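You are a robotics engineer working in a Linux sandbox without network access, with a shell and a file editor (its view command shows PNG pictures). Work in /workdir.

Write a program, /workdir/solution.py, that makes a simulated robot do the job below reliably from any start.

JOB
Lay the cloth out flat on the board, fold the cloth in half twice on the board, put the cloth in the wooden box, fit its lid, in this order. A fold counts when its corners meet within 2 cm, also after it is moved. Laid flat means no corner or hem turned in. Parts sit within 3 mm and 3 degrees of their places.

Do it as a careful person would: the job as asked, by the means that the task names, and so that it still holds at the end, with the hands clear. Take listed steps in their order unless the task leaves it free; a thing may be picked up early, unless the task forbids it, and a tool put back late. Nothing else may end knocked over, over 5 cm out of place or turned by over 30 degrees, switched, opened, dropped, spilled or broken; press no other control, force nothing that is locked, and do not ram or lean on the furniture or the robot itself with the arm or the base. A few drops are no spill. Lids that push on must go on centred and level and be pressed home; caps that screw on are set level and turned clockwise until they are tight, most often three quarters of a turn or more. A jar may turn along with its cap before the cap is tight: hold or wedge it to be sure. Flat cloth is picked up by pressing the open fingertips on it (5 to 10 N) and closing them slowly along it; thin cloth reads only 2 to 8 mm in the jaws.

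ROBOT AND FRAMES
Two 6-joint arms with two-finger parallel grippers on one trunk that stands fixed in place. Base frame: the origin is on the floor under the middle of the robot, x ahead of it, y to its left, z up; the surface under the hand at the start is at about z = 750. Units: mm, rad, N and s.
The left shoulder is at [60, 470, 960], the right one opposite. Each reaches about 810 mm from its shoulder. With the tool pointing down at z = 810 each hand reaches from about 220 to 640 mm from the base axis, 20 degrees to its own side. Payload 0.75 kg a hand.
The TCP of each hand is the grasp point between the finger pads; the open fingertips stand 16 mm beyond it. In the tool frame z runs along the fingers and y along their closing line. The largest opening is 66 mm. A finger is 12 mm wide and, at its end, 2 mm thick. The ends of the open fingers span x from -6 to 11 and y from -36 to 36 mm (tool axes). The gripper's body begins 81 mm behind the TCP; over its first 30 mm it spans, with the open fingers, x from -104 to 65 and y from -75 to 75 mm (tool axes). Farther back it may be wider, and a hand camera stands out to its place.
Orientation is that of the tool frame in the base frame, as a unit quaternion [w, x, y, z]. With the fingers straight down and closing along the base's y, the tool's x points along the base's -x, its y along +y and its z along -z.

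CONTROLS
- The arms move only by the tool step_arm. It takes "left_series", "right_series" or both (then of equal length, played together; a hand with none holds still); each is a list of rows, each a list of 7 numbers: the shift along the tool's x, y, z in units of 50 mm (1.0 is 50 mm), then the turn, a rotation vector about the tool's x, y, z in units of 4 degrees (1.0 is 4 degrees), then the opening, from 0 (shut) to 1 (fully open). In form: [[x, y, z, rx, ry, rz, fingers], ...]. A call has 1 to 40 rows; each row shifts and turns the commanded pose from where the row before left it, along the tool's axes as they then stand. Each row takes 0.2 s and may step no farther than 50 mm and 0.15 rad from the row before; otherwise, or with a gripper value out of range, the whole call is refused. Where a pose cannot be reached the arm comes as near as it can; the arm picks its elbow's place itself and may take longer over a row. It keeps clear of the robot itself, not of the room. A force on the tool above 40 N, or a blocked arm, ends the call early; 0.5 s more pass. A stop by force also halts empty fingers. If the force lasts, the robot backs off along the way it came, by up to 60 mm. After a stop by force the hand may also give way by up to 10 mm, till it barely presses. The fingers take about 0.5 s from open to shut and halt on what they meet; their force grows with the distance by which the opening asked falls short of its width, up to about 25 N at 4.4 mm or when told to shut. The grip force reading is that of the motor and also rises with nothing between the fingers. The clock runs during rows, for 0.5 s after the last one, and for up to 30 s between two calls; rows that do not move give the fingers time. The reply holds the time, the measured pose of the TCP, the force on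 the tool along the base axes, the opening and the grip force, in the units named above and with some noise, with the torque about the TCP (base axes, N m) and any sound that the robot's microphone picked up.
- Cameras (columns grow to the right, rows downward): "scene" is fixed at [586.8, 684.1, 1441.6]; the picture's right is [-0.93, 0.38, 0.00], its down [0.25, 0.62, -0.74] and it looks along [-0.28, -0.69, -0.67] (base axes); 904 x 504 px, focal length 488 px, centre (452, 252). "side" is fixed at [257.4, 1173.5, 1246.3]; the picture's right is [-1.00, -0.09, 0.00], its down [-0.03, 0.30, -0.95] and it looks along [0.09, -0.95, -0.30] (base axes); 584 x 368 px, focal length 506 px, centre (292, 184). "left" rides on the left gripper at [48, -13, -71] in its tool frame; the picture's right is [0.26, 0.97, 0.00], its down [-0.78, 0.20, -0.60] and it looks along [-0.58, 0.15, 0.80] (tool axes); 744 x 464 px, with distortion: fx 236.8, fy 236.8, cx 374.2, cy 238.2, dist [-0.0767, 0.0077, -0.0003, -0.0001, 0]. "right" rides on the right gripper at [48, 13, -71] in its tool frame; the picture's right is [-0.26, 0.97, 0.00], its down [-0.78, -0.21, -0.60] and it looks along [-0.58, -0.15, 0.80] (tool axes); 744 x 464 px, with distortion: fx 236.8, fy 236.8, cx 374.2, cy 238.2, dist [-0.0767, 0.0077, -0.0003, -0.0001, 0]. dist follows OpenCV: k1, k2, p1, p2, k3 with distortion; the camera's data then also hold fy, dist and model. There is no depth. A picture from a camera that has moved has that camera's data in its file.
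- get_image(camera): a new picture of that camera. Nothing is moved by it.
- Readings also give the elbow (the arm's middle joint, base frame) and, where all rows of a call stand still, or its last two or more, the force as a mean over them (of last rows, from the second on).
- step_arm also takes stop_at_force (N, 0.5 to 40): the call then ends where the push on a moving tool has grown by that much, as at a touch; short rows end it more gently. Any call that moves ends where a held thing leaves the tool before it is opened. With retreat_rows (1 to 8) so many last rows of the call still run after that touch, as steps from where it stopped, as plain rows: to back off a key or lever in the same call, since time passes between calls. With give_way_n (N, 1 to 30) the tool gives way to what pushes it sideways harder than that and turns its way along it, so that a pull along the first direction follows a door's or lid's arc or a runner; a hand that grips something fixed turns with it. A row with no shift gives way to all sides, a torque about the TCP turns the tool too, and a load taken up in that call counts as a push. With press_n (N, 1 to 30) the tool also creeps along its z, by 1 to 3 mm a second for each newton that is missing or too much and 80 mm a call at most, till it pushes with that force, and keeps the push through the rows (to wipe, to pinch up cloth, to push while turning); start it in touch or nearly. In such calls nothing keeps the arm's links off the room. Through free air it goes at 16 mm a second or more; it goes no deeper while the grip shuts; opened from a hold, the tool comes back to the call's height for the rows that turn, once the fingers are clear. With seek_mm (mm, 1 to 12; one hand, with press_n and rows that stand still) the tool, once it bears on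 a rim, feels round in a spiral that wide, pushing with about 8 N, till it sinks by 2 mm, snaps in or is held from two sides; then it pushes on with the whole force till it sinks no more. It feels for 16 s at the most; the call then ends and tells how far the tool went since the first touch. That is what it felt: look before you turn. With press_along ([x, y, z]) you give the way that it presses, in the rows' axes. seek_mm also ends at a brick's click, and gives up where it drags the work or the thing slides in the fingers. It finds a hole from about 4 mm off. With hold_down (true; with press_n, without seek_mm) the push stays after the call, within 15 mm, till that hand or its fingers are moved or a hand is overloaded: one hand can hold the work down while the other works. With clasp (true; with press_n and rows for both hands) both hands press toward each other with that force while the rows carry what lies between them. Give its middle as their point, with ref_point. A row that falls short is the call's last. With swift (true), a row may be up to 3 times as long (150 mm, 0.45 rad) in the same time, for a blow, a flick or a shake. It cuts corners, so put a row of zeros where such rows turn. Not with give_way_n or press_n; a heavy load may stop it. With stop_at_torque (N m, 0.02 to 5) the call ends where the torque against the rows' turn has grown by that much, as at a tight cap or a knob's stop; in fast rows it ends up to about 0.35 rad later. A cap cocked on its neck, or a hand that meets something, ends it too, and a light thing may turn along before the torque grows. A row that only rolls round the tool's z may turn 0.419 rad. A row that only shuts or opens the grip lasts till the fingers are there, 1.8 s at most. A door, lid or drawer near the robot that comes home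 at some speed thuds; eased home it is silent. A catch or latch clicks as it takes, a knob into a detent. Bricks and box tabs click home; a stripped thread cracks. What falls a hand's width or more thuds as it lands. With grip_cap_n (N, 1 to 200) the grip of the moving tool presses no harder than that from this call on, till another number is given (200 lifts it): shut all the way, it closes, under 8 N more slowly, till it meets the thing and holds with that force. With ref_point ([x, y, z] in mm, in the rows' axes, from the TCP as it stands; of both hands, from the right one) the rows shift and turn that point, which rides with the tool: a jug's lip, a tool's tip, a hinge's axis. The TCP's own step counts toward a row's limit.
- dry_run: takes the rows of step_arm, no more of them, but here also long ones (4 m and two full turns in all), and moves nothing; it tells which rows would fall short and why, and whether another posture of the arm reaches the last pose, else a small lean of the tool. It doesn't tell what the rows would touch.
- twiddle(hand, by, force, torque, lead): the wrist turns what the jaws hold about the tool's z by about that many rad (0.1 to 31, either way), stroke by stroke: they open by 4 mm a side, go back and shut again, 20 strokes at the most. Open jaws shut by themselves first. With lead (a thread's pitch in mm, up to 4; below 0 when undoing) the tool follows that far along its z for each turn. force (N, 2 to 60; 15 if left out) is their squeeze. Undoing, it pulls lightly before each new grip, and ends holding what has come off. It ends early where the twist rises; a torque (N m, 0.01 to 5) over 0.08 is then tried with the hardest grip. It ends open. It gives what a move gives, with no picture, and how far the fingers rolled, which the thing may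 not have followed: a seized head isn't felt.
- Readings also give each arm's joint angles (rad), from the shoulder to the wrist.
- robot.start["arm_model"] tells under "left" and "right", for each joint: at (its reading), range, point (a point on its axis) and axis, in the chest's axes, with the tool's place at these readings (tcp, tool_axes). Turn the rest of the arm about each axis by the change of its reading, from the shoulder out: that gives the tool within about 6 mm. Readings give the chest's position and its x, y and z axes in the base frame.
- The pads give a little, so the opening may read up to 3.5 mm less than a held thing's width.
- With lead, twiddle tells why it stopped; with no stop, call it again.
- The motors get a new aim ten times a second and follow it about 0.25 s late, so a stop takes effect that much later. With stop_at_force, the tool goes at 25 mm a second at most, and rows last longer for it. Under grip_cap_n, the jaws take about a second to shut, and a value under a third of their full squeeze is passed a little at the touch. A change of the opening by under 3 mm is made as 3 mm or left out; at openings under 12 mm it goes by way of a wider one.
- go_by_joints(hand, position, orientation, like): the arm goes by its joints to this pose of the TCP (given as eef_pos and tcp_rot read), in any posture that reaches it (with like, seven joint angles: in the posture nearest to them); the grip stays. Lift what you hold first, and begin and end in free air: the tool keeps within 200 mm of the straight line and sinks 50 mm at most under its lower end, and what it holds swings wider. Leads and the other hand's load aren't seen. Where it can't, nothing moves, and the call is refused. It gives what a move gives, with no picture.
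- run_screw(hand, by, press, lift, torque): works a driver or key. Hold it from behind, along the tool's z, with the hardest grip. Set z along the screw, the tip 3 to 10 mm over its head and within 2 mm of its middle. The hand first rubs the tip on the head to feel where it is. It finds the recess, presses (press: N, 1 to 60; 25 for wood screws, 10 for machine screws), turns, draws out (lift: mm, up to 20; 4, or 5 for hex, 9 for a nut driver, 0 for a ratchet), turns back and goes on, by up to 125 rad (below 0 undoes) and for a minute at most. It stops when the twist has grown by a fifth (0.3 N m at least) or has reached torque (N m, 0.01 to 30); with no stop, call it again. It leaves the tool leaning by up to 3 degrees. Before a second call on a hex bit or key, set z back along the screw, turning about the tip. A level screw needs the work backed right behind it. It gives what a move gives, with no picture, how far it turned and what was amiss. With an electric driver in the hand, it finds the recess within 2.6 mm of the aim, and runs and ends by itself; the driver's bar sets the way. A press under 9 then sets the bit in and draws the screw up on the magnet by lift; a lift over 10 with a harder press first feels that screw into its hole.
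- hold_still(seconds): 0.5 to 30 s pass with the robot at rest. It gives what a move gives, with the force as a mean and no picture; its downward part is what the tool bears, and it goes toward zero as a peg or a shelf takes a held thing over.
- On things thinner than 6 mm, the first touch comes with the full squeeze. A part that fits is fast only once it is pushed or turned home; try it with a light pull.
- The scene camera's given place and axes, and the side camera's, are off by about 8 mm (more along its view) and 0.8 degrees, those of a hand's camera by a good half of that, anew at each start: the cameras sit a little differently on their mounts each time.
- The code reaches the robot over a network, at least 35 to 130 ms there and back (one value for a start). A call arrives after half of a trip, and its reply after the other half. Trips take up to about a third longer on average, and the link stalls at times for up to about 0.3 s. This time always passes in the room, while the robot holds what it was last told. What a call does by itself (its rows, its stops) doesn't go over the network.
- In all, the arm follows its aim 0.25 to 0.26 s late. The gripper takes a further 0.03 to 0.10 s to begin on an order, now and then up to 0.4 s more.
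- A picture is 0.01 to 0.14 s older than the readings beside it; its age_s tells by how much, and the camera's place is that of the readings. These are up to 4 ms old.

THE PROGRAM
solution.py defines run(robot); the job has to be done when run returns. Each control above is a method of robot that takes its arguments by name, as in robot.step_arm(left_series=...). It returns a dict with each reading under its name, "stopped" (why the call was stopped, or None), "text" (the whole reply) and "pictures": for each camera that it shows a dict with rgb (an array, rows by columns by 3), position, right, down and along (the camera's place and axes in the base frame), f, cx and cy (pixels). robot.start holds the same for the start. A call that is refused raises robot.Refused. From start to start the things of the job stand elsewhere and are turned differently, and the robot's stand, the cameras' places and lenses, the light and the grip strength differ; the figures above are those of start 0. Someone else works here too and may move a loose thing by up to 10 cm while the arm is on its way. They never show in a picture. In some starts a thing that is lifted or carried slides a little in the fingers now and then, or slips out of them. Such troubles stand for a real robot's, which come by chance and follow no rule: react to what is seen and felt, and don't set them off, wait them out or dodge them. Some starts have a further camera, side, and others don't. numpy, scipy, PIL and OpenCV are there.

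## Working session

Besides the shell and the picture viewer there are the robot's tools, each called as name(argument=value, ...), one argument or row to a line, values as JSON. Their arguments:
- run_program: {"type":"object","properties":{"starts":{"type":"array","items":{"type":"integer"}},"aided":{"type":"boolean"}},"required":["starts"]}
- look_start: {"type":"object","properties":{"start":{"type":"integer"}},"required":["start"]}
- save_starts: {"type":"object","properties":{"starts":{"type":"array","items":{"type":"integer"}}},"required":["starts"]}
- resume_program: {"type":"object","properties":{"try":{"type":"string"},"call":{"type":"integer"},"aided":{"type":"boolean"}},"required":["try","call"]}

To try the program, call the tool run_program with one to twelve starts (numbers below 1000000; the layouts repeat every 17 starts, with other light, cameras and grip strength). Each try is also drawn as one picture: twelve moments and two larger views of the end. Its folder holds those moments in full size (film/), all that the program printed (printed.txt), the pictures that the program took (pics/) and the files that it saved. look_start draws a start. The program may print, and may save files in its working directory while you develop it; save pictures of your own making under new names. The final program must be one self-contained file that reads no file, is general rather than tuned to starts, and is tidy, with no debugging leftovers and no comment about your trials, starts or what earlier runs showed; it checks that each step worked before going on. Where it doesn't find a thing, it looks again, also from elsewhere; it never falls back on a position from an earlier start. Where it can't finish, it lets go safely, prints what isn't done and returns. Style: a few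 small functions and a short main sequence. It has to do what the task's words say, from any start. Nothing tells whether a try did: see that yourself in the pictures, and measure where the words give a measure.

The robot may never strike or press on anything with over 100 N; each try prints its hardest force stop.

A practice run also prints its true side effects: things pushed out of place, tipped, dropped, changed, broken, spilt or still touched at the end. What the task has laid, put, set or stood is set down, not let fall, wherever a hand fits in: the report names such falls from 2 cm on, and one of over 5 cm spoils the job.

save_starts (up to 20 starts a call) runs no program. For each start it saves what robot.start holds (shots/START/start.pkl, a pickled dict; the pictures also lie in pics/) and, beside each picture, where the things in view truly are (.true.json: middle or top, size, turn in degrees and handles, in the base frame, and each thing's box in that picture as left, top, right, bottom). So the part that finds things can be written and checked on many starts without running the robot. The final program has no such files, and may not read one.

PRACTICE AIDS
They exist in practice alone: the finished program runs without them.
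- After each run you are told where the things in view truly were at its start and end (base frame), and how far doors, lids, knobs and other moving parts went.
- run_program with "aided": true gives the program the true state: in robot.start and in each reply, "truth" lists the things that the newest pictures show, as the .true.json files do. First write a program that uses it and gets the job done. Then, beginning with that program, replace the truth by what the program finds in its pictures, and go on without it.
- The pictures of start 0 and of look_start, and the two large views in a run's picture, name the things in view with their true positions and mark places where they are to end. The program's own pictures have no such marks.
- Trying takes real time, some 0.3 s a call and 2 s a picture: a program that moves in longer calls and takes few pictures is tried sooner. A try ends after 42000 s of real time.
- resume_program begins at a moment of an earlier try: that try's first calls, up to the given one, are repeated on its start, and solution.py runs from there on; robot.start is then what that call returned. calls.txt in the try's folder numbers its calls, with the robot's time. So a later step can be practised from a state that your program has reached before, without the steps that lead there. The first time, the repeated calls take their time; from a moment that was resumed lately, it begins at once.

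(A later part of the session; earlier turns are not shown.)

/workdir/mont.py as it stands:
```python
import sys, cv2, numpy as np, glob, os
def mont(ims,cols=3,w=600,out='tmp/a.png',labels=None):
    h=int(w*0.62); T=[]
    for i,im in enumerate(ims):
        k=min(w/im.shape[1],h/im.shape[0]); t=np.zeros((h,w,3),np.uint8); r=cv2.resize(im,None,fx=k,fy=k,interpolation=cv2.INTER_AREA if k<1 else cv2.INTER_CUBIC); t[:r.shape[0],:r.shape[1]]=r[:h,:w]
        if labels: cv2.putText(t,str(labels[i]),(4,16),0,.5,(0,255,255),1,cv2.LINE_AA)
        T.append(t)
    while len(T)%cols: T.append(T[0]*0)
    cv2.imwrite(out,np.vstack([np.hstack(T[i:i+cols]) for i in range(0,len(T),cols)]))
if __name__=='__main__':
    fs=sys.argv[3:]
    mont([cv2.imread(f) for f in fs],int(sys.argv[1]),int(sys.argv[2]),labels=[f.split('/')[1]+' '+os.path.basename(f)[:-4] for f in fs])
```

```bash
cd /workdir && cat src/e_sight.py src/f_cloth.py src/g_fold.py; cat dev/spy.py dev/e12.py dev/e10.py mk.py
```

```text
# ---------------------------------------------------------------- seeing the cloth

class Cloth:
    """The cloth as seen from above: a level grid with its footprint and its red lines."""

    HALF, PITCH = 300, 2.0

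    def __init__(self, views, around, board):
        self.points = ground(np.r_[around[:2], board.centre[2] + 2], 0, self.HALF, self.PITCH)
        shown = np.array([view.shows(self.points) for view in views])
        colours = np.array([view.colours(view.pixels(self.points)) for view in views])
        pale = np.array([self.pale(view, seen, board) for view, seen in zip(views, colours)])
        allowed = (self.points[..., 0] > 150) | (abs(self.points[..., 1]) > 680)
        allowed &= (abs((self.points - board.centre) @ turn(UP * board.yaw)) < (280, 590, 9)).all(-1)
        parts = ndimage.label(ndimage.binary_opening(
            (pale | ~shown).all(0) & shown.any(0) & allowed, np.ones((3, 3))))[0]
        largest = parts == np.bincount(parts.ravel(), minlength=2)[1:].argmax() + 1
        self.mask = ndimage.binary_fill_holes(ndimage.binary_closing(largest, np.ones((3, 3))))
        self.whole = ndimage.binary_erosion(shown.any(0), iterations=3)[self.mask].all()
        self.cells = self.points[self.mask]
        self.share = len(self.cells) * (self.PITCH / CLOTH) ** 2
        nearest = (np.array([length(self.points - view.place) for view in views]) + 1e4 * ~shown).argmin(0)
        self.outline = np.choose(nearest, pale) & ndimage.binary_dilation(self.mask, iterations=10) | self.mask
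        red = np.choose(nearest, np.log(colours[..., 0] / colours[..., 1]))
        inner = ndimage.binary_erosion(self.mask, iterations=2).astype(float)
        self.red = inner * (red - ndimage.gaussian_filter(red * inner, 6)
                            / (ndimage.gaussian_filter(inner, 6) + 1e-6))

    @staticmethod
    def pale(view, colours, board):
        """Which colours are neither blue like the table nor as dark or as yellow as the board."""
        brown = view.colours(view.pixels(ground(*board, BOARD / 2 - 6, 6)))
        brown = brown[(warmth(brown) > .33) & (brown[..., 0] > np.maximum(1.17 * brown[..., 1], 70))]
        _, board_green, board_blue = np.median(brown, 0) if len(brown) > 200 else (130, 100, 75)
        green, blue = colours[..., 1], colours[..., 2]
        warm = warmth(colours) > -.12
        bright = blue > np.maximum(1.25 * board_blue, .58 * ndimage.maximum_filter(blue * warm, 7))
        return ndimage.binary_closing(warm & bright & (green / blue < .96 * board_green / board_blue))

    def at(self, layer, points):
        cells = (np.asarray(points) - self.points[0, 0])[..., :2] / self.PITCH
        return ndimage.map_coordinates(layer.astype(float), np.moveaxis(cells, -1, 0), order=1)

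    def chord(self, point, way):
        """The middle and the length of the cloth along the line through point."""
        steps = np.arange(-400.0, 400.0)
        cover = self.at(self.mask, point + np.outer(steps, way))
        return point + way * (steps @ cover) / (cover.sum() + 1e-6), cover.sum()

    def frame(self, near):
        """The rectangle around the cloth: its middle, its yaw nearest to near, and its two sizes."""
        middle, sizes, angle = cv2.minAreaRect(self.cells[:, :2].astype(np.float32))
        quarters = round((near - angle * DEG) / QUARTER)
        return np.r_[middle, self.cells[0, 2]], angle * DEG + quarters * QUARTER, np.roll(sizes, quarters)

    def corners(self):
        """Places where the outline is square, best first; true corners have red lines along both hems."""
        def match(layer, kernel):
            return cv2.filter2D(layer.astype(np.float32), -1, kernel.astype(np.float32))

        offsets, angles, scores = ground(np.zeros(3), 0, 66, self.PITCH), np.arange(0, 360, 6) * DEG, []
        for angle in angles:
            u, v = offsets @ heading(angle - QUARTER / 2), offsets @ heading(angle + QUARTER / 2)
            depth, near = np.minimum(u, v), np.maximum(u, v) < 44
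            patch = near & (depth > 5)
            lines = np.exp(-((u - 24) / 6) ** 2) + np.exp(-((v - 24) / 6) ** 2)
            lines = patch * (lines - lines[patch].mean()) / lines[patch].std() / patch.sum()
            bands = [[near & side & (abs(depth - middle) < 5) for middle in (6, -7)] for side in (u < v, v < u)]
            shape = np.minimum(*(match(self.mask, within / within.sum()) - match(self.outline, beyond / beyond.sum())
                                 for within, beyond in bands))
            likeness = match(self.red, lines) / np.sqrt(abs(match(self.red ** 2, patch / patch.sum())) + 2e-5)
            scores.append(np.maximum(shape, 0) ** 2 * (.5 + .6 * np.maximum(likeness, 0)))
        best, angle = np.max(scores, 0), angles[np.argmax(scores, 0)]
        peaks = (best == ndimage.maximum_filter(best, 25)) & (best > .15)
        return sorted(map(Corner, best[peaks], self.points[peaks], angle[peaks]), key=lambda c: -c.score)


def lookout(arm, centre):
    """A pose from which this hand's camera sees the surroundings of centre, clear of the fingers."""
    for back, off in product(range(190, 600, 50), (90, 75, 60, 45)):
        yaw, lean = -arm.side * off * DEG, np.arctan2(back + 160, 440) - 22 * DEG
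        tip, rot = centre - heading(yaw) * back + UP * 370, pointing(yaw, lean) @ turn(UP * arm.side * 10 * DEG)
        if arm.reaches(tip, rot):
            return Step(tip, rot, 1.0)
    raise Trouble(f"the {arm.name} hand cannot look at {np.round(centre)}")


def survey(rig, centre):
    """Lift the hands and take a picture of centre with each of them."""
    rig.move({arm: [rig.rise(arm), lookout(arm, centre), Step()] for arm in rig.arms})
    return [rig.look(arm) for arm in rig.arms]


def find_cloth(rig, expected):
    """Look for the cloth where it is expected, then all along the table."""
    for centre in (expected, *(on_board(rig.board, 0, left) for left in (0, 360, -250))):
        for _ in range(2):
            cloth = Cloth(survey(rig, centre), centre, rig.board)
            if cloth.share < .07:
                break
            if cloth.whole:
                return cloth
            centre = cloth.cells.mean(0)
        else:
            return cloth
    raise Trouble("the cloth is not in view")


# ---------------------------------------------------------------- handling the cloth

def apart(holds):
    """Whether two hands at these poses keep off each other."""
    (first, first_rot, _), (second, second_rot, _) = holds.values()
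    way = heading(bearing(second - first))
    body = np.vstack([Arm.BODY, [(side * 45, 0, -HAND) for side in (1, -1)]])
    return (body @ first_rot.T @ way).max() - (body @ second_rot.T @ way).min() + 20 < length(second - first)


def pinch(rig, holds, opening, within=8.0, slide=np.zeros(3)):
    """Press the open fingertips on the cloth and close them slowly."""
    rig.park([arm for arm in rig.arms if arm not in holds])
    rig.move({arm: [arm.step_to(hold.tip + UP * 110, hold.rot, opening)] for arm, hold in holds.items()})
    for tilt in (0, 1.5 * DEG, -1.5 * DEG):
        rig.descend({arm: Step(hold.tip + UP * 14, hold.rot @ turn(X * tilt)) for arm, hold in holds.items()}, within)
        rig.press(holds, 8, [opening] * 10)
        stopped = rig.press(holds, 8, [*np.arange(opening - .06, .17, -.06), 0.0, 0.0], slide, grip_cap_n=22)
        for squeeze in (23, 24):
            if stopped or min(arm.squeeze for arm in holds) < 12:
                stopped = rig.press(holds, 8, [0.0] * 3, grip_cap_n=squeeze)
        holds = {arm: hold for arm, hold in holds.items() if not arm.holding}
        if not holds:
            return
        rig.move({arm: [arm.step_to(arm.goal.tip + UP * 30, hold.rot), Step(opening=opening)]
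                  for arm, hold in holds.items()})
    raise Trouble("the fingers did not catch the cloth")


def let_go(rig):
    """Lower what is still held to the table, and open the hands."""
    loaded = [arm for arm in rig.arms if arm.holding and arm.goal.tip[2] > rig.board.centre[2] + 40]
    if loaded:
        rig.park([arm for arm in rig.arms if arm not in loaded])
        middle = np.mean([arm.goal.tip for arm in loaded], 0)
        rig.carry({arm: Step(arm.goal.tip - middle + work_place(rig) + UP * 25, arm.goal.rot) for arm in loaded})
    rig.grip(rig.arms, 1.0)


def lay_down(rig, ends, way, drop):
    """Trail the hanging cloth onto the board along way, till the hands are at ends."""
    def shifted(back, up):
        return {arm: Step(end.tip - way * back * drop + UP * up * drop, end.rot) for arm, end in ends.items()}

    rig.carry(shifted(1.25, 1.15))
    rig.carry(*(shifted(*point) for point in ((1.18, 1.0), (.8, .86), (.45, .66), (.15, .36), (0, 0))), speed=160)


def shake_out(rig, corners):
    """Hang the cloth from one hand and lay it down lengthwise. Gives where it then lies."""
    for corner, arm in product(corners, rig.arms):
        tip = corner.place + heading(corner.inward) * 30
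        if hold := arm.level_step(tip, bearing(tip - arm.shoulder), 30):
            break
    else:
        raise Trouble("the cloth is out of reach")
    end = Step(np.array([350.0, 290.0 * arm.side, rig.board.centre[2] + 10]), pointing(-arm.side * 45 * DEG))
    pinch(rig, {arm: hold}, .55)
    rig.carry({arm: Step(tip + UP * 330, hold.rot)})
    lay_down(rig, {arm: end}, Y * arm.side, 365)
    rig.press([arm], 3, np.linspace(.2, .56, 4))
    return end.tip - Y * arm.side * 150


def pair_rating(first, second):
    """Corners far apart are good to hold, and those at the two ends of one hem are best."""
    span, way = length(second.place - first.place), bearing(second.place - first.place)
    turns = np.array([wrap(first.inward - way), -wrap(second.inward - way - np.pi)])
    askew = min(abs(turns - side * QUARTER / 2).max() for side in (1, -1))
    hem = np.clip(1.5 - askew / (30 * DEG), 0, 1) * (220 < span < CLOTH + 15)
    return (first.score + second.score) * (1 + .5 * hem) + min(span, 280) / 280


def corner_holds(rig, cloth, corners):
    """Poses of both hands at the best pair of corners that they reach, or None."""
    for first, second in sorted(combinations(corners, 2), key=lambda pair: -pair_rating(*pair))[:8]:
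        tips = [corner.place + heading(corner.inward) * 35 for corner in (first, second)]
        if length(second.place - first.place) > CLOTH + 15:
            # Off the diagonal, the two other corners come to lie apart.
            hems = [heading(first.inward + side * QUARTER / 2) for side in (1, -1)]
            tips[0] = tips[0] + 55 * max(hems, key=lambda hem: cloth.at(
                cloth.mask, mix(first.place, tips[0], .3) + np.outer(np.arange(0, 110, 5), hem)).sum())
        for left, right in sorted(permutations(tips), key=lambda order: order[1][1]):
            holds = {rig.left: rig.left.level_step(left, bearing(right - left), 90),
                     rig.right: rig.right.level_step(right, bearing(left - right), 90)}
            if left[1] > right[1] - 80 and all(holds.values()) and apart(holds):
                return holds
    return None


def work_place(rig):
    """The middle of the cloth's place on the board, drawn toward where both hands reach best."""
    toward = turn(-UP * rig.board.yaw) @ (np.array([405.0, 0, 0]) - rig.board.centre)
    return on_board(rig.board, *np.clip(toward[:2], -28, 28))


def stretch_out(rig, cloth, holds):
    """Hang the cloth between both hands, draw it taut and lay it on the board. Gives where it then lies."""
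    left, right = (hold.tip for hold in holds.values())
    swing = wrap(rig.board.yaw + QUARTER - bearing(left - right))
    way = heading(rig.board.yaw) * np.sign(np.cross(left - right, cloth.cells.mean(0) - right)[2])
    yaws = {arm: bearing(hold.rot[:, 1]) - QUARTER + swing for arm, hold in holds.items()}
    across, place = heading(rig.board.yaw + QUARTER), work_place(rig)
    pinch(rig, holds, .55)
    rig.carry({arm: Step(hold.tip + UP * 150, hold.rot) for arm, hold in holds.items()},
              {arm: Step(place + across * arm.side * (length(left - right) / 2 - 5) + UP * 320,
                         pointing(rig.board.yaw - arm.side * QUARTER, 12 * DEG)) for arm in holds})
    rig.press(holds, 2, [0.0] * 3, along=turn(Y * 12 * DEG) @ X)
    span = min(length(rig.left.goal.tip - rig.right.goal.tip) - 6, 380)
    rig.robot.say('span', int(length(left - right)), int(span), [arm.width for arm in holds])
    ends = {arm: place + way * 115 + across * arm.side * span / 2 + UP * 10 for arm in holds}
    ends = {arm: arm.level_step(tip, yaws[arm], 40) or Step(tip, pointing(yaws[arm])) for arm, tip in ends.items()}
    lay_down(rig, ends, way, min(CLOTH ** 2 / (span + 50) - 42, 280))
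    rig.robot.say('laid')
    rig.press(holds, 3, np.linspace(.2, .56, 4), slide=way * 22)
    return place


def corner_near(rig, arm, expected, outward):
    """The corner of the cloth near expected, as this hand's camera sees it."""
    view, points = rig.look(arm), ground(expected, 0, 32, 1)
    pale = Cloth.pale(view, view.colours(view.pixels(points)), rig.board)
    found = points[ndimage.binary_opening(pale, np.ones((3, 3)))]
    return found[(found @ outward).argmax()] if len(found) else expected


def fold_in_half(rig, cloth, layers):
    """Pinch both ends of the near edge, carry them over, and let them down on the far corners."""
    middle, yaw, sizes = cloth.frame(rig.board.yaw)
    way, across = heading(yaw), heading(yaw + QUARTER)
    holds, targets = {}, {}
    for arm in rig.arms:
        side, inset = across * arm.side, 16 if layers == 1 or arm is rig.left else 26
        near, width = cloth.chord(middle - way * (sizes[0] / 2 - 35), across)
        mid, size = cloth.chord(near + side * (width / 2 - inset), way)
        hold = arm.level_step(mid - way * (size / 2 - 15), yaw - arm.side * QUARTER, least=9 if layers == 1 else 30)
        if not hold:
            raise Trouble("the fold is out of reach")
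        holds[arm] = Step(hold.tip, turn(-across * 4 * DEG * (layers - 1)) @ hold.rot)
        targets[arm] = cloth.cells[(cloth.cells @ (way + side)).argmax()], side, inset
    pinch(rig, holds, .57, 2)
    rig.robot.both('pinched')

    def over(share, up):
        return {arm: Step(mix(holds[arm].tip, corner - side * inset - way * 26, share) + UP * up, holds[arm].rot)
                for arm, (corner, side, inset) in targets.items()}

    rig.carry(over(.1, 45), over(.27, 100), over(.5, 115), over(.76, 80), over(.92, 45), speed=120)
    rig.robot.say('expected', [t[0] for t in targets.values()])
    targets = {arm: (corner_near(rig, arm, corner, way + side), side, inset)
               for arm, (corner, side, inset) in targets.items()}
    rig.robot.say('seen', [t[0] for t in targets.values()])
    rig.carry(over(1, 20 + 3 * layers), speed=60)
    rig.robot.both('laid')
    rig.grip(holds, .9)
    rig.move({arm: [Step(arm.goal.tip + UP * 50, arm.goal.rot)] for arm in holds})
    rig.robot.both('open')
    rig.move({arm: [arm.step_to(arm.goal.tip + way * 12 - UP * down, arm.goal.rot, .2) for down in (0, 50)]
              for arm in holds}, 100)
    rig.press(holds, 5, [.2] * 10)
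    rig.move({arm: [Step(arm.goal.tip + UP * 60, arm.goal.rot)] for arm in holds})
    rig.robot.both('pat')


def turn_strip(rig, cloth, goal):
    """Press on both ends of the folded cloth and slide it round by a quarter turn."""
    middle, yaw, sizes = cloth.frame(rig.board.yaw)

    def ends(centre, yaw, up=0):
        steps = {arm: arm.level_step(centre + turn(UP * yaw) @ [12, arm.side * (sizes[1] / 2 - 35), up],
                                     yaw - arm.side * QUARTER) for arm in rig.arms}
        if not all(steps.values()):
            raise Trouble("the ends of the cloth are out of reach")
        return steps

    rig.move({arm: [arm.step_to(step.tip, step.rot, .9)] for arm, step in ends(middle, yaw, 110).items()})
    rig.descend(ends(middle, yaw, 16), 8)
    rig.press(rig.arms, 6, [.9] * 10)
    rig.carry(*(ends(mix(middle, goal, min(share * 2.5, 1)), mix(yaw, rig.board.yaw + QUARTER, share), 2)
                for share in (.2, .4, .6, .8, 1)), speed=60, press_n=6)


import pickle, time, sys
np.set_printoptions(precision=1, suppress=True, linewidth=220)
class Spy:
    """dev wrapper: logs each call"""
    def __init__(s,robot):
        s.r=robot; s.Refused=robot.Refused; s.start=dict(robot.start); s.T={}; s.n=CALL0; s.t0=time.time(); s.rig=None; s.log=open('log.txt','w'); s.pk=open('views.pkl','wb'); s.t=0; s.marks={}
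        s.start['pictures']=dict(s.start.get('pictures',{})); s.note(s.start)
        for h in ('left','right'):
            if h not in s.start['pictures']: s.start['pictures'][h]=s.get_image(camera=h)['pictures'][h]
    def note(s,r):
        for t in r.get('truth',[]): s.T[t['name']]=t
    def where(s):
        f=sys._getframe(2); o=[]
        while f and f.f_code.co_name!='run':
            if f.f_code.co_name not in('move','picture','<listcomp>','<dictcomp>','call','main'): o.append(f.f_code.co_name)
            f=f.f_back
        return '/'.join(o[::-1])
    def cloth(s):
        t=s.T.get('cloth'); return f"{np.array(t['own_corners']).astype(int).tolist()} open={t['lies_open']} top={t['top_z']}" if t else ''
    def corners(s): return np.array(s.T['cloth']['own_corners'])
    def state(s):
        g=s.rig; return dict(err={a.name:a.error.tolist() for a in (g.left,g.right)},mount={a.name:[m.tolist() for m in a.mount] for a in (g.left,g.right)},scene=g.scene_error.tolist(),board=g.board and [g.board.centre.tolist(),float(g.board.yaw)],arms=[a.name for a in g.arms])
    def get_image(s,camera):
        r=s.r.get_image(camera=camera); s.n+=1; s.note(r); w=s.where(); print(s.n,'pic',camera,w,file=s.log,flush=True)
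        if s.rig and s.rig.board:
            p=dict(r['pictures'][camera]); p['rgb']=cv2.imencode('.jpg',p['rgb'],[1,97,cv2.IMWRITE_JPEG_SAMPLING_FACTOR,cv2.IMWRITE_JPEG_SAMPLING_FACTOR_444])[1]
            pickle.dump(dict(n=s.n,cam=camera,where=w,pic=p,q={a.name:a.joints for a in (s.rig.left,s.rig.right)},w={a.name:a.width for a in (s.rig.left,s.rig.right)},T=dict(s.T),state=s.state()),s.pk); s.pk.flush()
        return r
    def __getattr__(s,name):
        def call(**k):
            r=getattr(s.r,name)(**k); s.n+=1; s.note(r); s.t=r.get('time_s',s.t); o=f"{s.n} {name if name!='step_arm' else ''} {s.where()} t={s.t} {r.get('stopped') or ''}"
            for a in (s.rig.left,s.rig.right):
                if (a.name+'_series' in k or k.get('hand')==a.name) and name!='dry_run':
                    a.read(r); o+=f"\n     {a.name[0]} {a.pose()[0]} e={a.pose()[0]-a.goal.tip} F={r[a.name+'_force']} w={a.width} g={a.squeeze}"
            x=[l for l in r.get('text','').split('\n') if l.strip() and not l.startswith(('left_','right_','time_s','chest','truth','stopped','left joints','right joints','stops so'))]
            if x: o+='\n     TEXT '+' | '.join(x)[:300]
            d=s.gap()
            if d<45: o+=f'\n     NEAR {d:.0f}'
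            c=s.cloth()
            if c!=s.marks.get('c'): o+='\n     cloth '+c; s.marks['c']=c
            for x in r:
                if 'sound' in x or 'heard' in x: o+=f'\n     {x} {r[x]}'
            print(o,file=s.log,flush=True); return r
        return call
    def gap(s):
        P=[]
        for a in (s.rig.left,s.rig.right):
            t,R=a.pose(); w=t-R[:,2]*HAND; e=a.shoulder+turn(UP*a.joints[0])@turn(Y*a.joints[1])@UPPER_ARM
            P.append(np.vstack([t+Arm.BODY@R.T,np.linspace(t,w,6),np.linspace(w,e,8)]))
        return length(P[0][:,None]-P[1]).min()
    def both(s,tag):
        for a in s.rig.arms: s.rig.look(a)
        s.rig.scene(); s.say(tag,[(a.width,a.pose()[0].round()) for a in s.rig.arms])
    def say(s,*a):
        print(f'#{s.n} t={s.t} real={time.time()-s.t0:.0f}',*a,s.cloth(),flush=True); print('##',*a,file=s.log,flush=True)
def attach(spy,rig):
    spy.rig=rig
    if STATE and spy.start['time_s']>0:
        for a in (rig.left,rig.right):
            a.error=np.array(STATE['err'][a.name]); a.mount=tuple(np.array(m) for m in STATE['mount'][a.name]); a.goal=Step(*a.pose()); a.opening=0.0 if a.squeeze>2 else min(1.,a.width/66)
        rig.scene_error=np.array(STATE['scene']); rig.board=Square(np.array(STATE['board'][0]),STATE['board'][1]); rig.arms=[a for a in rig.arms if a.name in STATE['arms']]
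    return rig
def run(robot):
    spy=Spy(robot); rig=attach(spy,Rig(spy)); B=rig.board
    cloth=find_cloth(rig,B.centre); P=work_place(rig)+X*8
    fold_in_half(rig,cloth,1)
    cloth=find_cloth(rig,P); spy.say('fold1',cloth.frame(B.yaw))
    turn_strip(rig,cloth,P)
    cloth=find_cloth(rig,P); spy.say('turned',cloth.frame(B.yaw))
    fold_in_half(rig,cloth,2)
    cloth=find_cloth(rig,P); spy.say('fold2',cloth.frame(B.yaw))
def true_corners(rig):
    s=rig.robot; return s.corners()+rig.board.centre-np.array(s.T['board']['top'])
def run(robot):
    spy=Spy(robot); rig=attach(spy,Rig(spy)); calibrate(rig); B=rig.board
    at=on_board(B,0,360)
    try:
      for k in range(6):
        cloth=find_cloth(rig,at); C=cloth.corners(); c=true_corners(rig); sides=length(c-np.roll(c,1,0))
        spy.say(k,'share',round(cloth.share,2),'sides',sides.round(),[(round(float(x.score),2),int(length((c-x.place)[:,:2]).argmin()),int(length((c-x.place)[:,:2]).min())) for x in C[:6]])
        if sides.min()>306 and cloth.share>.93: break
        H=corner_holds(rig,cloth,C[:7]) if np.ptp(cloth.cells,axis=0).max()>240 else None
        if H: spy.say('holds',[(int(length((c-h.tip)[:,:2]).argmin()),int(length((c-h.tip)[:,:2]).min())) for h in H.values()])
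        try: at=cloth.cells.mean(0); at=stretch_out(rig,cloth,H) if H else shake_out(rig,C)
        except Trouble as t: spy.say('TROUBLE',str(t)[:80],[a.width for a in rig.arms]); let_go(rig)
    except Exception: import traceback; spy.say(traceback.format_exc())
    print(' '*3000)
#!/usr/bin/env python3
"""mk.py exp.py [try call]: src/*.py + spy + exp -> solution.py (state of the calibration taken from that try)"""
import sys,glob,pickle,py_compile,os
os.chdir('/workdir')
def views(d):
    f=open(f'/workdir/runs/{d}/views.pkl','rb')
    while True:
        try: yield pickle.load(f)
        except EOFError: return
if __name__=='__main__':
    st=next(views(sys.argv[2]))['state'] if len(sys.argv)>2 else None
    open('solution.py','w').write(''.join(open(f).read() for f in sorted(glob.glob('src/*.py')))+f'\nSTATE={st!r}\nCALL0={sys.argv[3] if st else 0}\n'+open('dev/spy.py').read()+''.join(open(f).read() for f in sys.argv[1].split('+')))
    py_compile.compile('solution.py',doraise=True); os.system('date')
```

```bash
cd /workdir && cat tmp/v2.py tmp/v3.py dev/off.py lg pr sub.py; ls runs | tail -30; ./lg 026_start2 128 200 c | cut -c1-220 | head -120
```

```text
"""v2.py dir [from to]: crops of scene pictures round the cloth + top views of the surveys"""
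exec(open('/workdir/dev/off.py').read())
ims=[];L=[]; a,b=(int(sys.argv[2]),int(sys.argv[3])) if len(sys.argv)>2 else (0,1e9)
for d in sys.argv[1].split(','):
  for v in mk.views(d):
    if not a<=v['n']<=b or v['cam']=='left': continue
    if v['cam']=='scene':
        V=view_of(v); c=V.pixels(np.array(v['T']['cloth']['centre'])+UP*25); im=cv2.resize(bgr(cv2.getRectSubPix(pic_of(v)['rgb'],(200,200),tuple(c))),(380,380),interpolation=cv2.INTER_CUBIC)
    else: im=cv2.resize(top(v,190,1),(380,380))
    ims.append(im); L.append(f"{d[9:]} #{v['n']}")
tiles(ims,5,L)
"""v3.py dir from to: hand pictures cropped round the fingers, scene crops; one row a camera"""
exec(open('/workdir/dev/off.py').read())
V=[v for v in mk.views(sys.argv[1]) if int(sys.argv[2])<=v['n']<=int(sys.argv[3])]; R=[]
for cam in ('left','right','scene'):
    r=[]
    for v in V:
        if v['cam']!=cam: continue
        if cam=='scene': c=view_of(v).pixels(np.array(v['T']['cloth']['centre'])+UP*15); im=cv2.getRectSubPix(pic_of(v)['rgb'],(210,170),tuple(c))
        elif 'survey' in v['where']: im=top(v,185,1)[35:335,:,::-1]
        else: im=pic_of(v)['rgb'][20:380,152:596]
        im=cv2.resize(bgr(im),(370,300),interpolation=cv2.INTER_CUBIC); cv2.putText(im,f"{cam} {v['n']}",(3,14),0,.45,(0,255,255),1); r.append(im)
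    if r: R.append(r)
n=max(map(len,R)); tiles([i for r in R for i in r+[r[0]*0]*(n-len(r))],n)
"""offline helpers: load src + rebuild views"""
import sys,glob; sys.path.insert(0,'/workdir')
import mk
from mont import mont
exec(''.join(open(f).read() for f in sorted(glob.glob('/workdir/src/*.py'))))
np.set_printoptions(precision=1,suppress=True,linewidth=200)
def arm_of(v,name):
    a=Arm.__new__(Arm); a.name=name; a.side=1 if name=='left' else -1; a.shoulder=np.array([60.,470*a.side,960]); s=v['state']
    a.error=np.array(s['err'][name]); a.mount=tuple(np.array(m) for m in s['mount'][name]); a.joints=v['q'][name]; a.width=v['w'][name]; return a
def pic_of(v):
    p=dict(v['pic']); p['rgb']=cv2.imdecode(p['rgb'],1); return developed(p)
def view_of(v):
    p=pic_of(v)
    if v['cam']=='scene':
        e=np.array(v['state']['scene']); return View(p,p['position']+e[:3],turn(e[3:])@camera_axes(p))
    return arm_of(v,v['cam']).view(p)
def board_of(v): b=v['state']['board']; return Square(np.array(b[0]),b[1])
def corners_of(v):
    T=v['T']; return np.array(T['cloth']['own_corners'])+board_of(v).centre-np.array(T['board']['top'])
def bgr(c): return np.ascontiguousarray(np.clip(c,0,255).astype(np.uint8)[...,::-1])
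def tiles(ims,cols,labels=None,k=1,out='/workdir/tmp/a.png'):
    ims=[cv2.resize(i,None,fx=k,fy=k,interpolation=cv2.INTER_AREA if k<1 else cv2.INTER_LINEAR) for i in ims]
    if labels:
        for i,l in zip(ims,labels): cv2.putText(i,str(l),(3,14),0,.45,(0,255,255),1,cv2.LINE_AA)
    while len(ims)%cols: ims.append(ims[0]*0)
    cv2.imwrite(out,np.vstack([np.hstack(ims[i:i+cols]) for i in range(0,len(ims),cols)]))
def top(v,half=190,pitch=.8,cen=None,mark=True):
    V=view_of(v); c=corners_of(v); B=board_of(v)
    if cen is None: cen=np.array(v['T']['cloth']['centre'])+B.centre-v['T']['board']['top']; cen[2]=B.centre[2]+2
    im=bgr(V.colours(V.pixels(ground(cen,0,half,pitch))))
    for i,p in enumerate(c):
        q=((p-cen)[:2]+half)/pitch
        if mark: cv2.circle(im,(int(q[1]),int(q[0])),2,(255,0,0),-1); cv2.putText(im,str(i),(int(q[1])+3,int(q[0])-3),0,.4,(0,200,0),1)
    return im
def show(C,v,half=220,p=1.2):
    B=board_of(v); cen=C.cells.mean(0); im=top(v,half,p,cen); f=lambda x:tuple(int(k) for k in (((x-cen)[:2]+half)/p)[::-1])
    for x in C.points[C.mask&~ndimage.binary_erosion(C.mask)]: cv2.circle(im,f(x),0,(0,255,0),-1)
    for c in C.corners()[:7]: cv2.line(im,f(c.place),f(c.place+heading(c.inward)*25),(0,0,255),1); cv2.putText(im,f'{c.score:.2f}'[1:],f(c.place+heading(c.inward)*25),0,.45,(0,0,0),2)
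    return im
def surveys(d):
    V=[v for v in mk.views(d) if v['where'].endswith('survey/look')]
    return list(zip(V[0::2],V[1::2]))
def cloth_of(P): return Cloth([view_of(v) for v in P],np.array(P[0]['T']['cloth']['centre']),board_of(P[0]))
#!/bin/bash
# lg dir from to [c]: compact log
awk -v a=$2 -v b=$3 '/^[0-9]/{n=$1} n>=a&&n<=b' runs/$1/log.txt | ( [ -z "$4" ] && grep -v '^ *cloth' || cat ) | sed -e 's/  */ /g' -e 's/lag=\[[^]]*\] //' -e 's/\[ /[/g'
#!/bin/bash
# pr run starts...: printed output without the cloth's corners
r=$1; shift; for s in "$@"; do echo "== $s"; sed -e 's/ \[\[[-0-9, ]*\], \[[-0-9, ]*\], \[[-0-9, ]*\], \[[-0-9, ]*\]\] open=/ o/' -e 's/ real=[0-9]*//' -e 's/ top=.*//' -e 's/, /,/g' -e 's/  */ /g' runs/${r}_start$s/printed.txt | grep -v '^ *$'; done
def sub(f,*pairs):
    p='/workdir/'+f; s=open(p).read()
    for a,b in zip(pairs[::2],pairs[1::2]):
        if isinstance(a,tuple):
            i=s.index(a[0]); j=s.index(a[1],i) if a[1] else len(s); s=s[:i]+b+s[j:]
        else:
            assert s.count(a)==1,(f,a,s.count(a)); s=s.replace(a,b)
    open(p,'w').write(s)
015_start16
015_start2
015_start3
015_start5
015_start6
015_start7
015_start8
015_start9
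016_start0
016_start1
016_start11
016_start13
016_start16
016_start2
016_start3
016_start5
016_start6
016_start7
016_start8
016_start9
017_start2
018_start2
019_start2
020_start2
021_start2
022_start2
023_start2
024_start2
025_start2
026_start2
128 pic left __init__
129 pic right __init__
130 go_by_joints find_cloth/survey/anchor t=238.0 
 l [275. 125. 737.3] e=[0.3 -0.3 0. ] F=[-0.7, 0.4, 6.7] w=37.2 g=0.0
 cloth [[258, -153, 740], [573, -147, 741], [570, 165, 740], [256, 150, 741]] open=0.99 top=749.0
131 go_by_joints find_cloth/survey/anchor t=238.8 
 r [267.9 -127.7 740.1] e=[0.2 -0.1 -0. ] F=[0.3, 0.2, 6.5] w=36.9 g=0.7
 cloth [[258, -154, 740], [573, -147, 741], [570, 165, 740], [256, 150, 741]] open=0.99 top=749.0
132 find_cloth/survey t=241.8 
 l [418.3 159.3 1097. ] e=[-2.3 1. -10. ] F=[-3.5, 3.4, -2.5] w=66.1 g=0.1
 r [423.6 -217.9 1089.5] e=[3. 3.8 -17.5] F=[-0.5, -0.1, -4.4] w=65.7 g=0.0
 cloth [[259, -156, 740], [572, -147, 741], [570, 164, 740], [256, 152, 741]] open=0.99 top=749.0
133 pic left find_cloth/survey/look
134 pic right find_cloth/survey/look
135 fold_in_half/pinch t=244.3 
 l [270.5 140.8 840.6] e=[-0.1 1.8 -8.4] F=[4.9, -6.0, -2.6] w=38.0 g=0.1
 r [268.9 -135.7 848.6] e=[-3.7 -0.5 -0.4] F=[0.5, 1.0, 3.6] w=37.6 g=0.1
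136 fold_in_half/pinch/descend t=245.9 
 l [269.8 140.4 753.1] e=[-0.8 1.4 0.1] F=[1.3, -1.2, 2.8] w=38.0 g=0.0
 r [271.9 -138.2 749.7] e=[-0.7 -3.1 -3.3] F=[1.7, 1.5, 2.8] w=37.6 g=0.1
137 fold_in_half/pinch/descend t=247.5 
 r [273. -134.2 750.2] e=[-0.3 -2.2 -2.8] F=[1.3, 1.7, 2.5] w=37.6 g=0.1
138 fold_in_half/pinch/press t=250.2 
 l [269.8 138.5 737.8] e=[-0.8 -0.5 -15.2] F=[0.2, 1.2, 9.4] w=38.0 g=0.1
 r [274. -132.7 740. ] e=[0.7 -0.7 -13. ] F=[-0.2, -0.4, 9.4] w=37.6 g=0.0
 cloth [[259, -155, 740], [572, -147, 741], [570, 164, 740], [255, 151, 743]] open=0.99 top=749.0
139 fold_in_half/pinch/press t=252.6 
 l [271.9 139.2 737.5] e=[2. 0.7 -0.3] F=[-0.7, 1.8, 10.0] w=2.3 g=27.7
 r [276. -132.4 740.1] e=[2. 0.4 0.1] F=[0.5, -1.1, 10.7] w=2.3 g=28.0
 cloth [[278, -152, 741], [560, -148, 740], [553, 166, 740], [273, 151, 742]] open=0.95 top=755.0
140 pic left fold_in_half/both/look
141 pic right fold_in_half/both/look
142 pic scene fold_in_half/both/scene
## pinched [(2.3, array([272., 139., 738.])), (2.3, array([276., -132., 740.]))]
143 go_by_joints fold_in_half/carry/anchor t=253.7 
 l [271.9 139.2 737.5] e=[0. 0. 0.] F=[1.9, -0.6, 10.1] w=2.3 g=27.6
144 go_by_joints fold_in_half/carry/anchor t=254.4 
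 r [276. -132.4 740.1] e=[0. 0. 0.] F=[-0.7, -0.3, 10.3] w=2.3 g=27.9
145 fold_in_half/carry t=258.7 
 l [514.6 150.2 776. ] e=[-6.6 1.3 -8. ] F=[-9.4, 4.6, 1.3] w=2.3 g=28.0
 r [516.1 -129.6 774.3] e=[-6.5 -0.8 -9.7] F=[-10.8, -6.2, 1.1] w=2.3 g=28.3
 cloth [[518, -152, 777], [561, -147, 740], [553, 166, 740], [516, 163, 782]] open=0.5 top=795.0
## expected [array([568.6, 166.3, 739. ]), array([570.6, -143.7, 739. ])]
146 pic left fold_in_half/corner_near/look
147 pic right fold_in_half/corner_near/look
## seen [array([548.6, 167.3, 739. ]), array([558.6, -114.7, 739. ])]
148 fold_in_half/carry t=260.3 
 l [518.5 151.1 757.7] e=[-4.4 0.4 -4.3] F=[-0.5, -0.2, 2.8] w=2.3 g=27.8
 r [528. -103.6 752.1] e=[-4.3 -4.4 -9.9] F=[-12.3, -8.8, 1.3] w=2.3 g=28.2
 cloth [[530, -126, 755], [566, -144, 741], [553, 166, 740], [520, 164, 764]] open=0.5 top=777.0
149 pic left fold_in_half/both/look
150 pic right fold_in_half/both/look
151 pic scene fold_in_half/both/scene
## laid [(2.3, array([519., 151., 758.])), (2.3, array([528., -104., 752.]))]
152 fold_in_half/grip t=262.6 
 l [517.9 151.6 755.8] e=[-5.1 0.8 -6.2] F=[-7.3, 4.8, 1.8] w=59.3 g=0.0
 r [528. -103.6 752.1] e=[-4.3 -4.4 -9.9] F=[-2.6, -1.7, -0.9] w=59.3 g=0.1
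 cloth [[544, -143, 764], [565, -146, 740], [553, 166, 740], [544, 165, 759]] open=0.5 top=764.0
153 fold_in_half t=263.6 
 l [517. 154.5 785.5] e=[-6. 3.7 -26.5] F=[-0.6, -1.0, -5.1] w=59.3 g=0.1
 r [524.3 -106.6 783.6] e=[-8. -7.4 -28.4] F=[0.7, 0.3, -4.6] w=59.3 g=0.1
 cloth [[545, -143, 764], [565, -146, 740], [553, 166, 740], [544, 165, 759]] open=0.5 top=764.0
154 pic left fold_in_half/both/look
155 pic right fold_in_half/both/look
156 pic scene fold_in_half/both/scene
## open [(59.3, array([517., 154., 785.])), (59.3, array([524., -107., 784.]))]
157 fold_in_half t=265.3 
 l [530.2 152.5 754.9] e=[-4.8 1.5 -7.1] F=[-6.2, 3.8, 0.7] w=12.9 g=0.0
 r [541.6 -102.3 754.3] e=[-2.7 -3.3 -7.7] F=[-11.0, -6.2, 0.9] w=12.9 g=0.1
 cloth [[543, -143, 763], [565, -146, 740], [553, 166, 740], [544, 165, 759]] open=0.5 top=763.0
158 fold_in_half/press t=267.9 
 l [532.3 151.3 737.4] e=[-2.6 0.3 -24.6] F=[-3.9, 2.7, 7.9] w=12.9 g=0.1
 r [544.1 -100.9 739.4] e=[-0.1 -1.8 -22.6] F=[-1.3, -0.8, 7.7] w=12.5 g=0.0
 cloth [[544, -141, 755], [566, -147, 740], [555, 165, 740], [558, 165, 742]] open=0.51 top=758.0
159 go_by_joints fold_in_half/anchor t=268.7 
 l [532.3 151.3 737.4] e=[0. 0. 0.] F=[-1.4, 1.2, 9.1] w=12.9 g=0.0
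160 go_by_joints fold_in_half/anchor t=269.5 
 r [544.4 -100.5 739.5] e=[0.3 0.4 0.1] F=[-2.6, -1.7, 7.7] w=12.5 g=0.0
161 fold_in_half t=270.5 
 l [523. 157.2 770.5] e=[-9.3 5.9 -26.9] F=[1.2, -0.4, -4.2] w=12.9 g=0.0
 r [535.2 -106.6 768.4] e=[-9. -5.8 -31.1] F=[0.4, -0.5, -3.6] w=12.9 g=0.0
 cloth [[557, -146, 757], [563, -149, 740], [551, 167, 740], [551, 167, 753]] open=0.5 top=758.0
162 pic left fold_in_half/both/look
163 pic right fold_in_half/both/look
164 pic scene fold_in_half/both/scene
## pat [(12.9, array([523., 157., 770.])), (12.9, array([535., -107., 768.]))]
165 find_cloth/survey t=273.6 
 l [415.2 183.4 1091.7] e=[2.3 -3.2 -15.3] F=[7.1, -6.1, 3.2] w=65.7 g=0.0
 r [414.4 -191.5 1092. ] e=[1.5 1.8 -15. ] F=[9.4, 5.7, 5.7] w=66.1 g=0.2
 cloth [[556, -146, 757], [563, -149, 740], [551, 167, 740], [551, 167, 753]] open=0.5 top=758.0
166 pic left find_cloth/survey/look
167 pic right find_cloth/survey/look
## fold1 (array([484.3, 7.8, 739. ]), 0.045423275026555, array([158.5, 321.1]))
168 turn_strip t=275.8 
 l [489.3 139.8 842.8] e=[-1.2 6. -6.2] F=[-6.3, 5.2, 0.8] w=60.0 g=0.0
 r [496.6 -121.7 840.8] e=[-5.4 -4.6 -8.2] F=[-9.5, -7.9, -0.3] w=58.9 g=0.0
169 turn_strip/descend t=277.4 
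 l [490.3 137.5 752.2] e=[-0.3 3.7 -2.8] F=[1.7, -0.9, 3.2] w=60.0 g=0.1
 r [500. -119.5 751.2] e=[-1.9 -2.4 -3.8] F=[1.5, 0.8, 2.8] w=58.9 g=0.0
170 turn_strip/press t=280.0 
 l [491.6 136.6 736.9] e=[1.1 2.8 -18.1] F=[-3.8, 2.8, 10.1] w=59.7 g=0.1
 r [500.4 -119.1 738.6] e=[-1.5 -2. -16.4] F=[-5.0, -3.8, 10.6] w=58.9 g=0.1
 cloth [[558, -145, 757], [564, -148, 740], [552, 167, 740], [552, 166, 753]] open=0.5 top=758.0
```

View /workdir/start0/pics/000_scene.png

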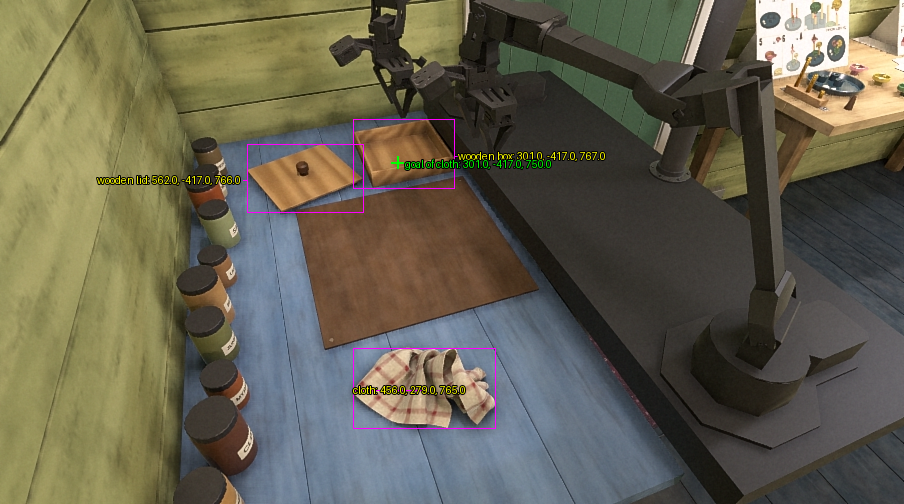

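```bash
cd /workdir && python3 tmp/v3.py 026_start2 140 170 && cat shots/0/pics/000_scene.true.json 2>/dev/null | head -c 2500; ls shots/0/pics
```

```text
{"time_s": 0.0, "things": [{"name": "cloth", "centre": [456.0, 279.0, 765.0], "corners": [[419.0, 360.0, 745.0], [372.0, 281.0, 751.0], [490.0, 192.0, 757.0], [586.0, 238.0, 751.0]], "top_z": 820.0, "own_corners": [[426.0, 346.0, 745.0], [372.0, 281.0, 751.0], [552.0, 269.0, 745.0], [464.0, 349.0, 746.0]], "lies_open": 0.23, "box": [353, 348, 495, 428]}, {"name": "board", "top": [398.0, -69.0, 750.0], "size": [410.0, 410.0], "yaw": -91.0}, {"name": "cloth box", "top": [301.0, -417.0, 750.0], "size": [200.0, 200.0], "yaw": -91.0}, {"name": "wooden lid", "centre": [562.0, -417.0, 766.0], "size": [216.0, 216.0, 44.0], "yaw": -73.0, "tilt": 0, "foot_top_z": [744.0, 788.0], "box": [247, 144, 363, 212]}, {"name": "wooden box", "centre": [301.0, -417.0, 767.0], "size": [216.0, 216.0, 45.0], "yaw": -91.0, "tilt": 0, "foot_top_z": [744.0, 789.0], "box": [353, 119, 454, 188]}]}000_left.json
000_left.png
000_left.true.json
000_right.json
000_right.png
000_right.true.json
000_scene.json
000_scene.png
000_scene.true.json
000_side.json
000_side.png
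000_side.true.json
```

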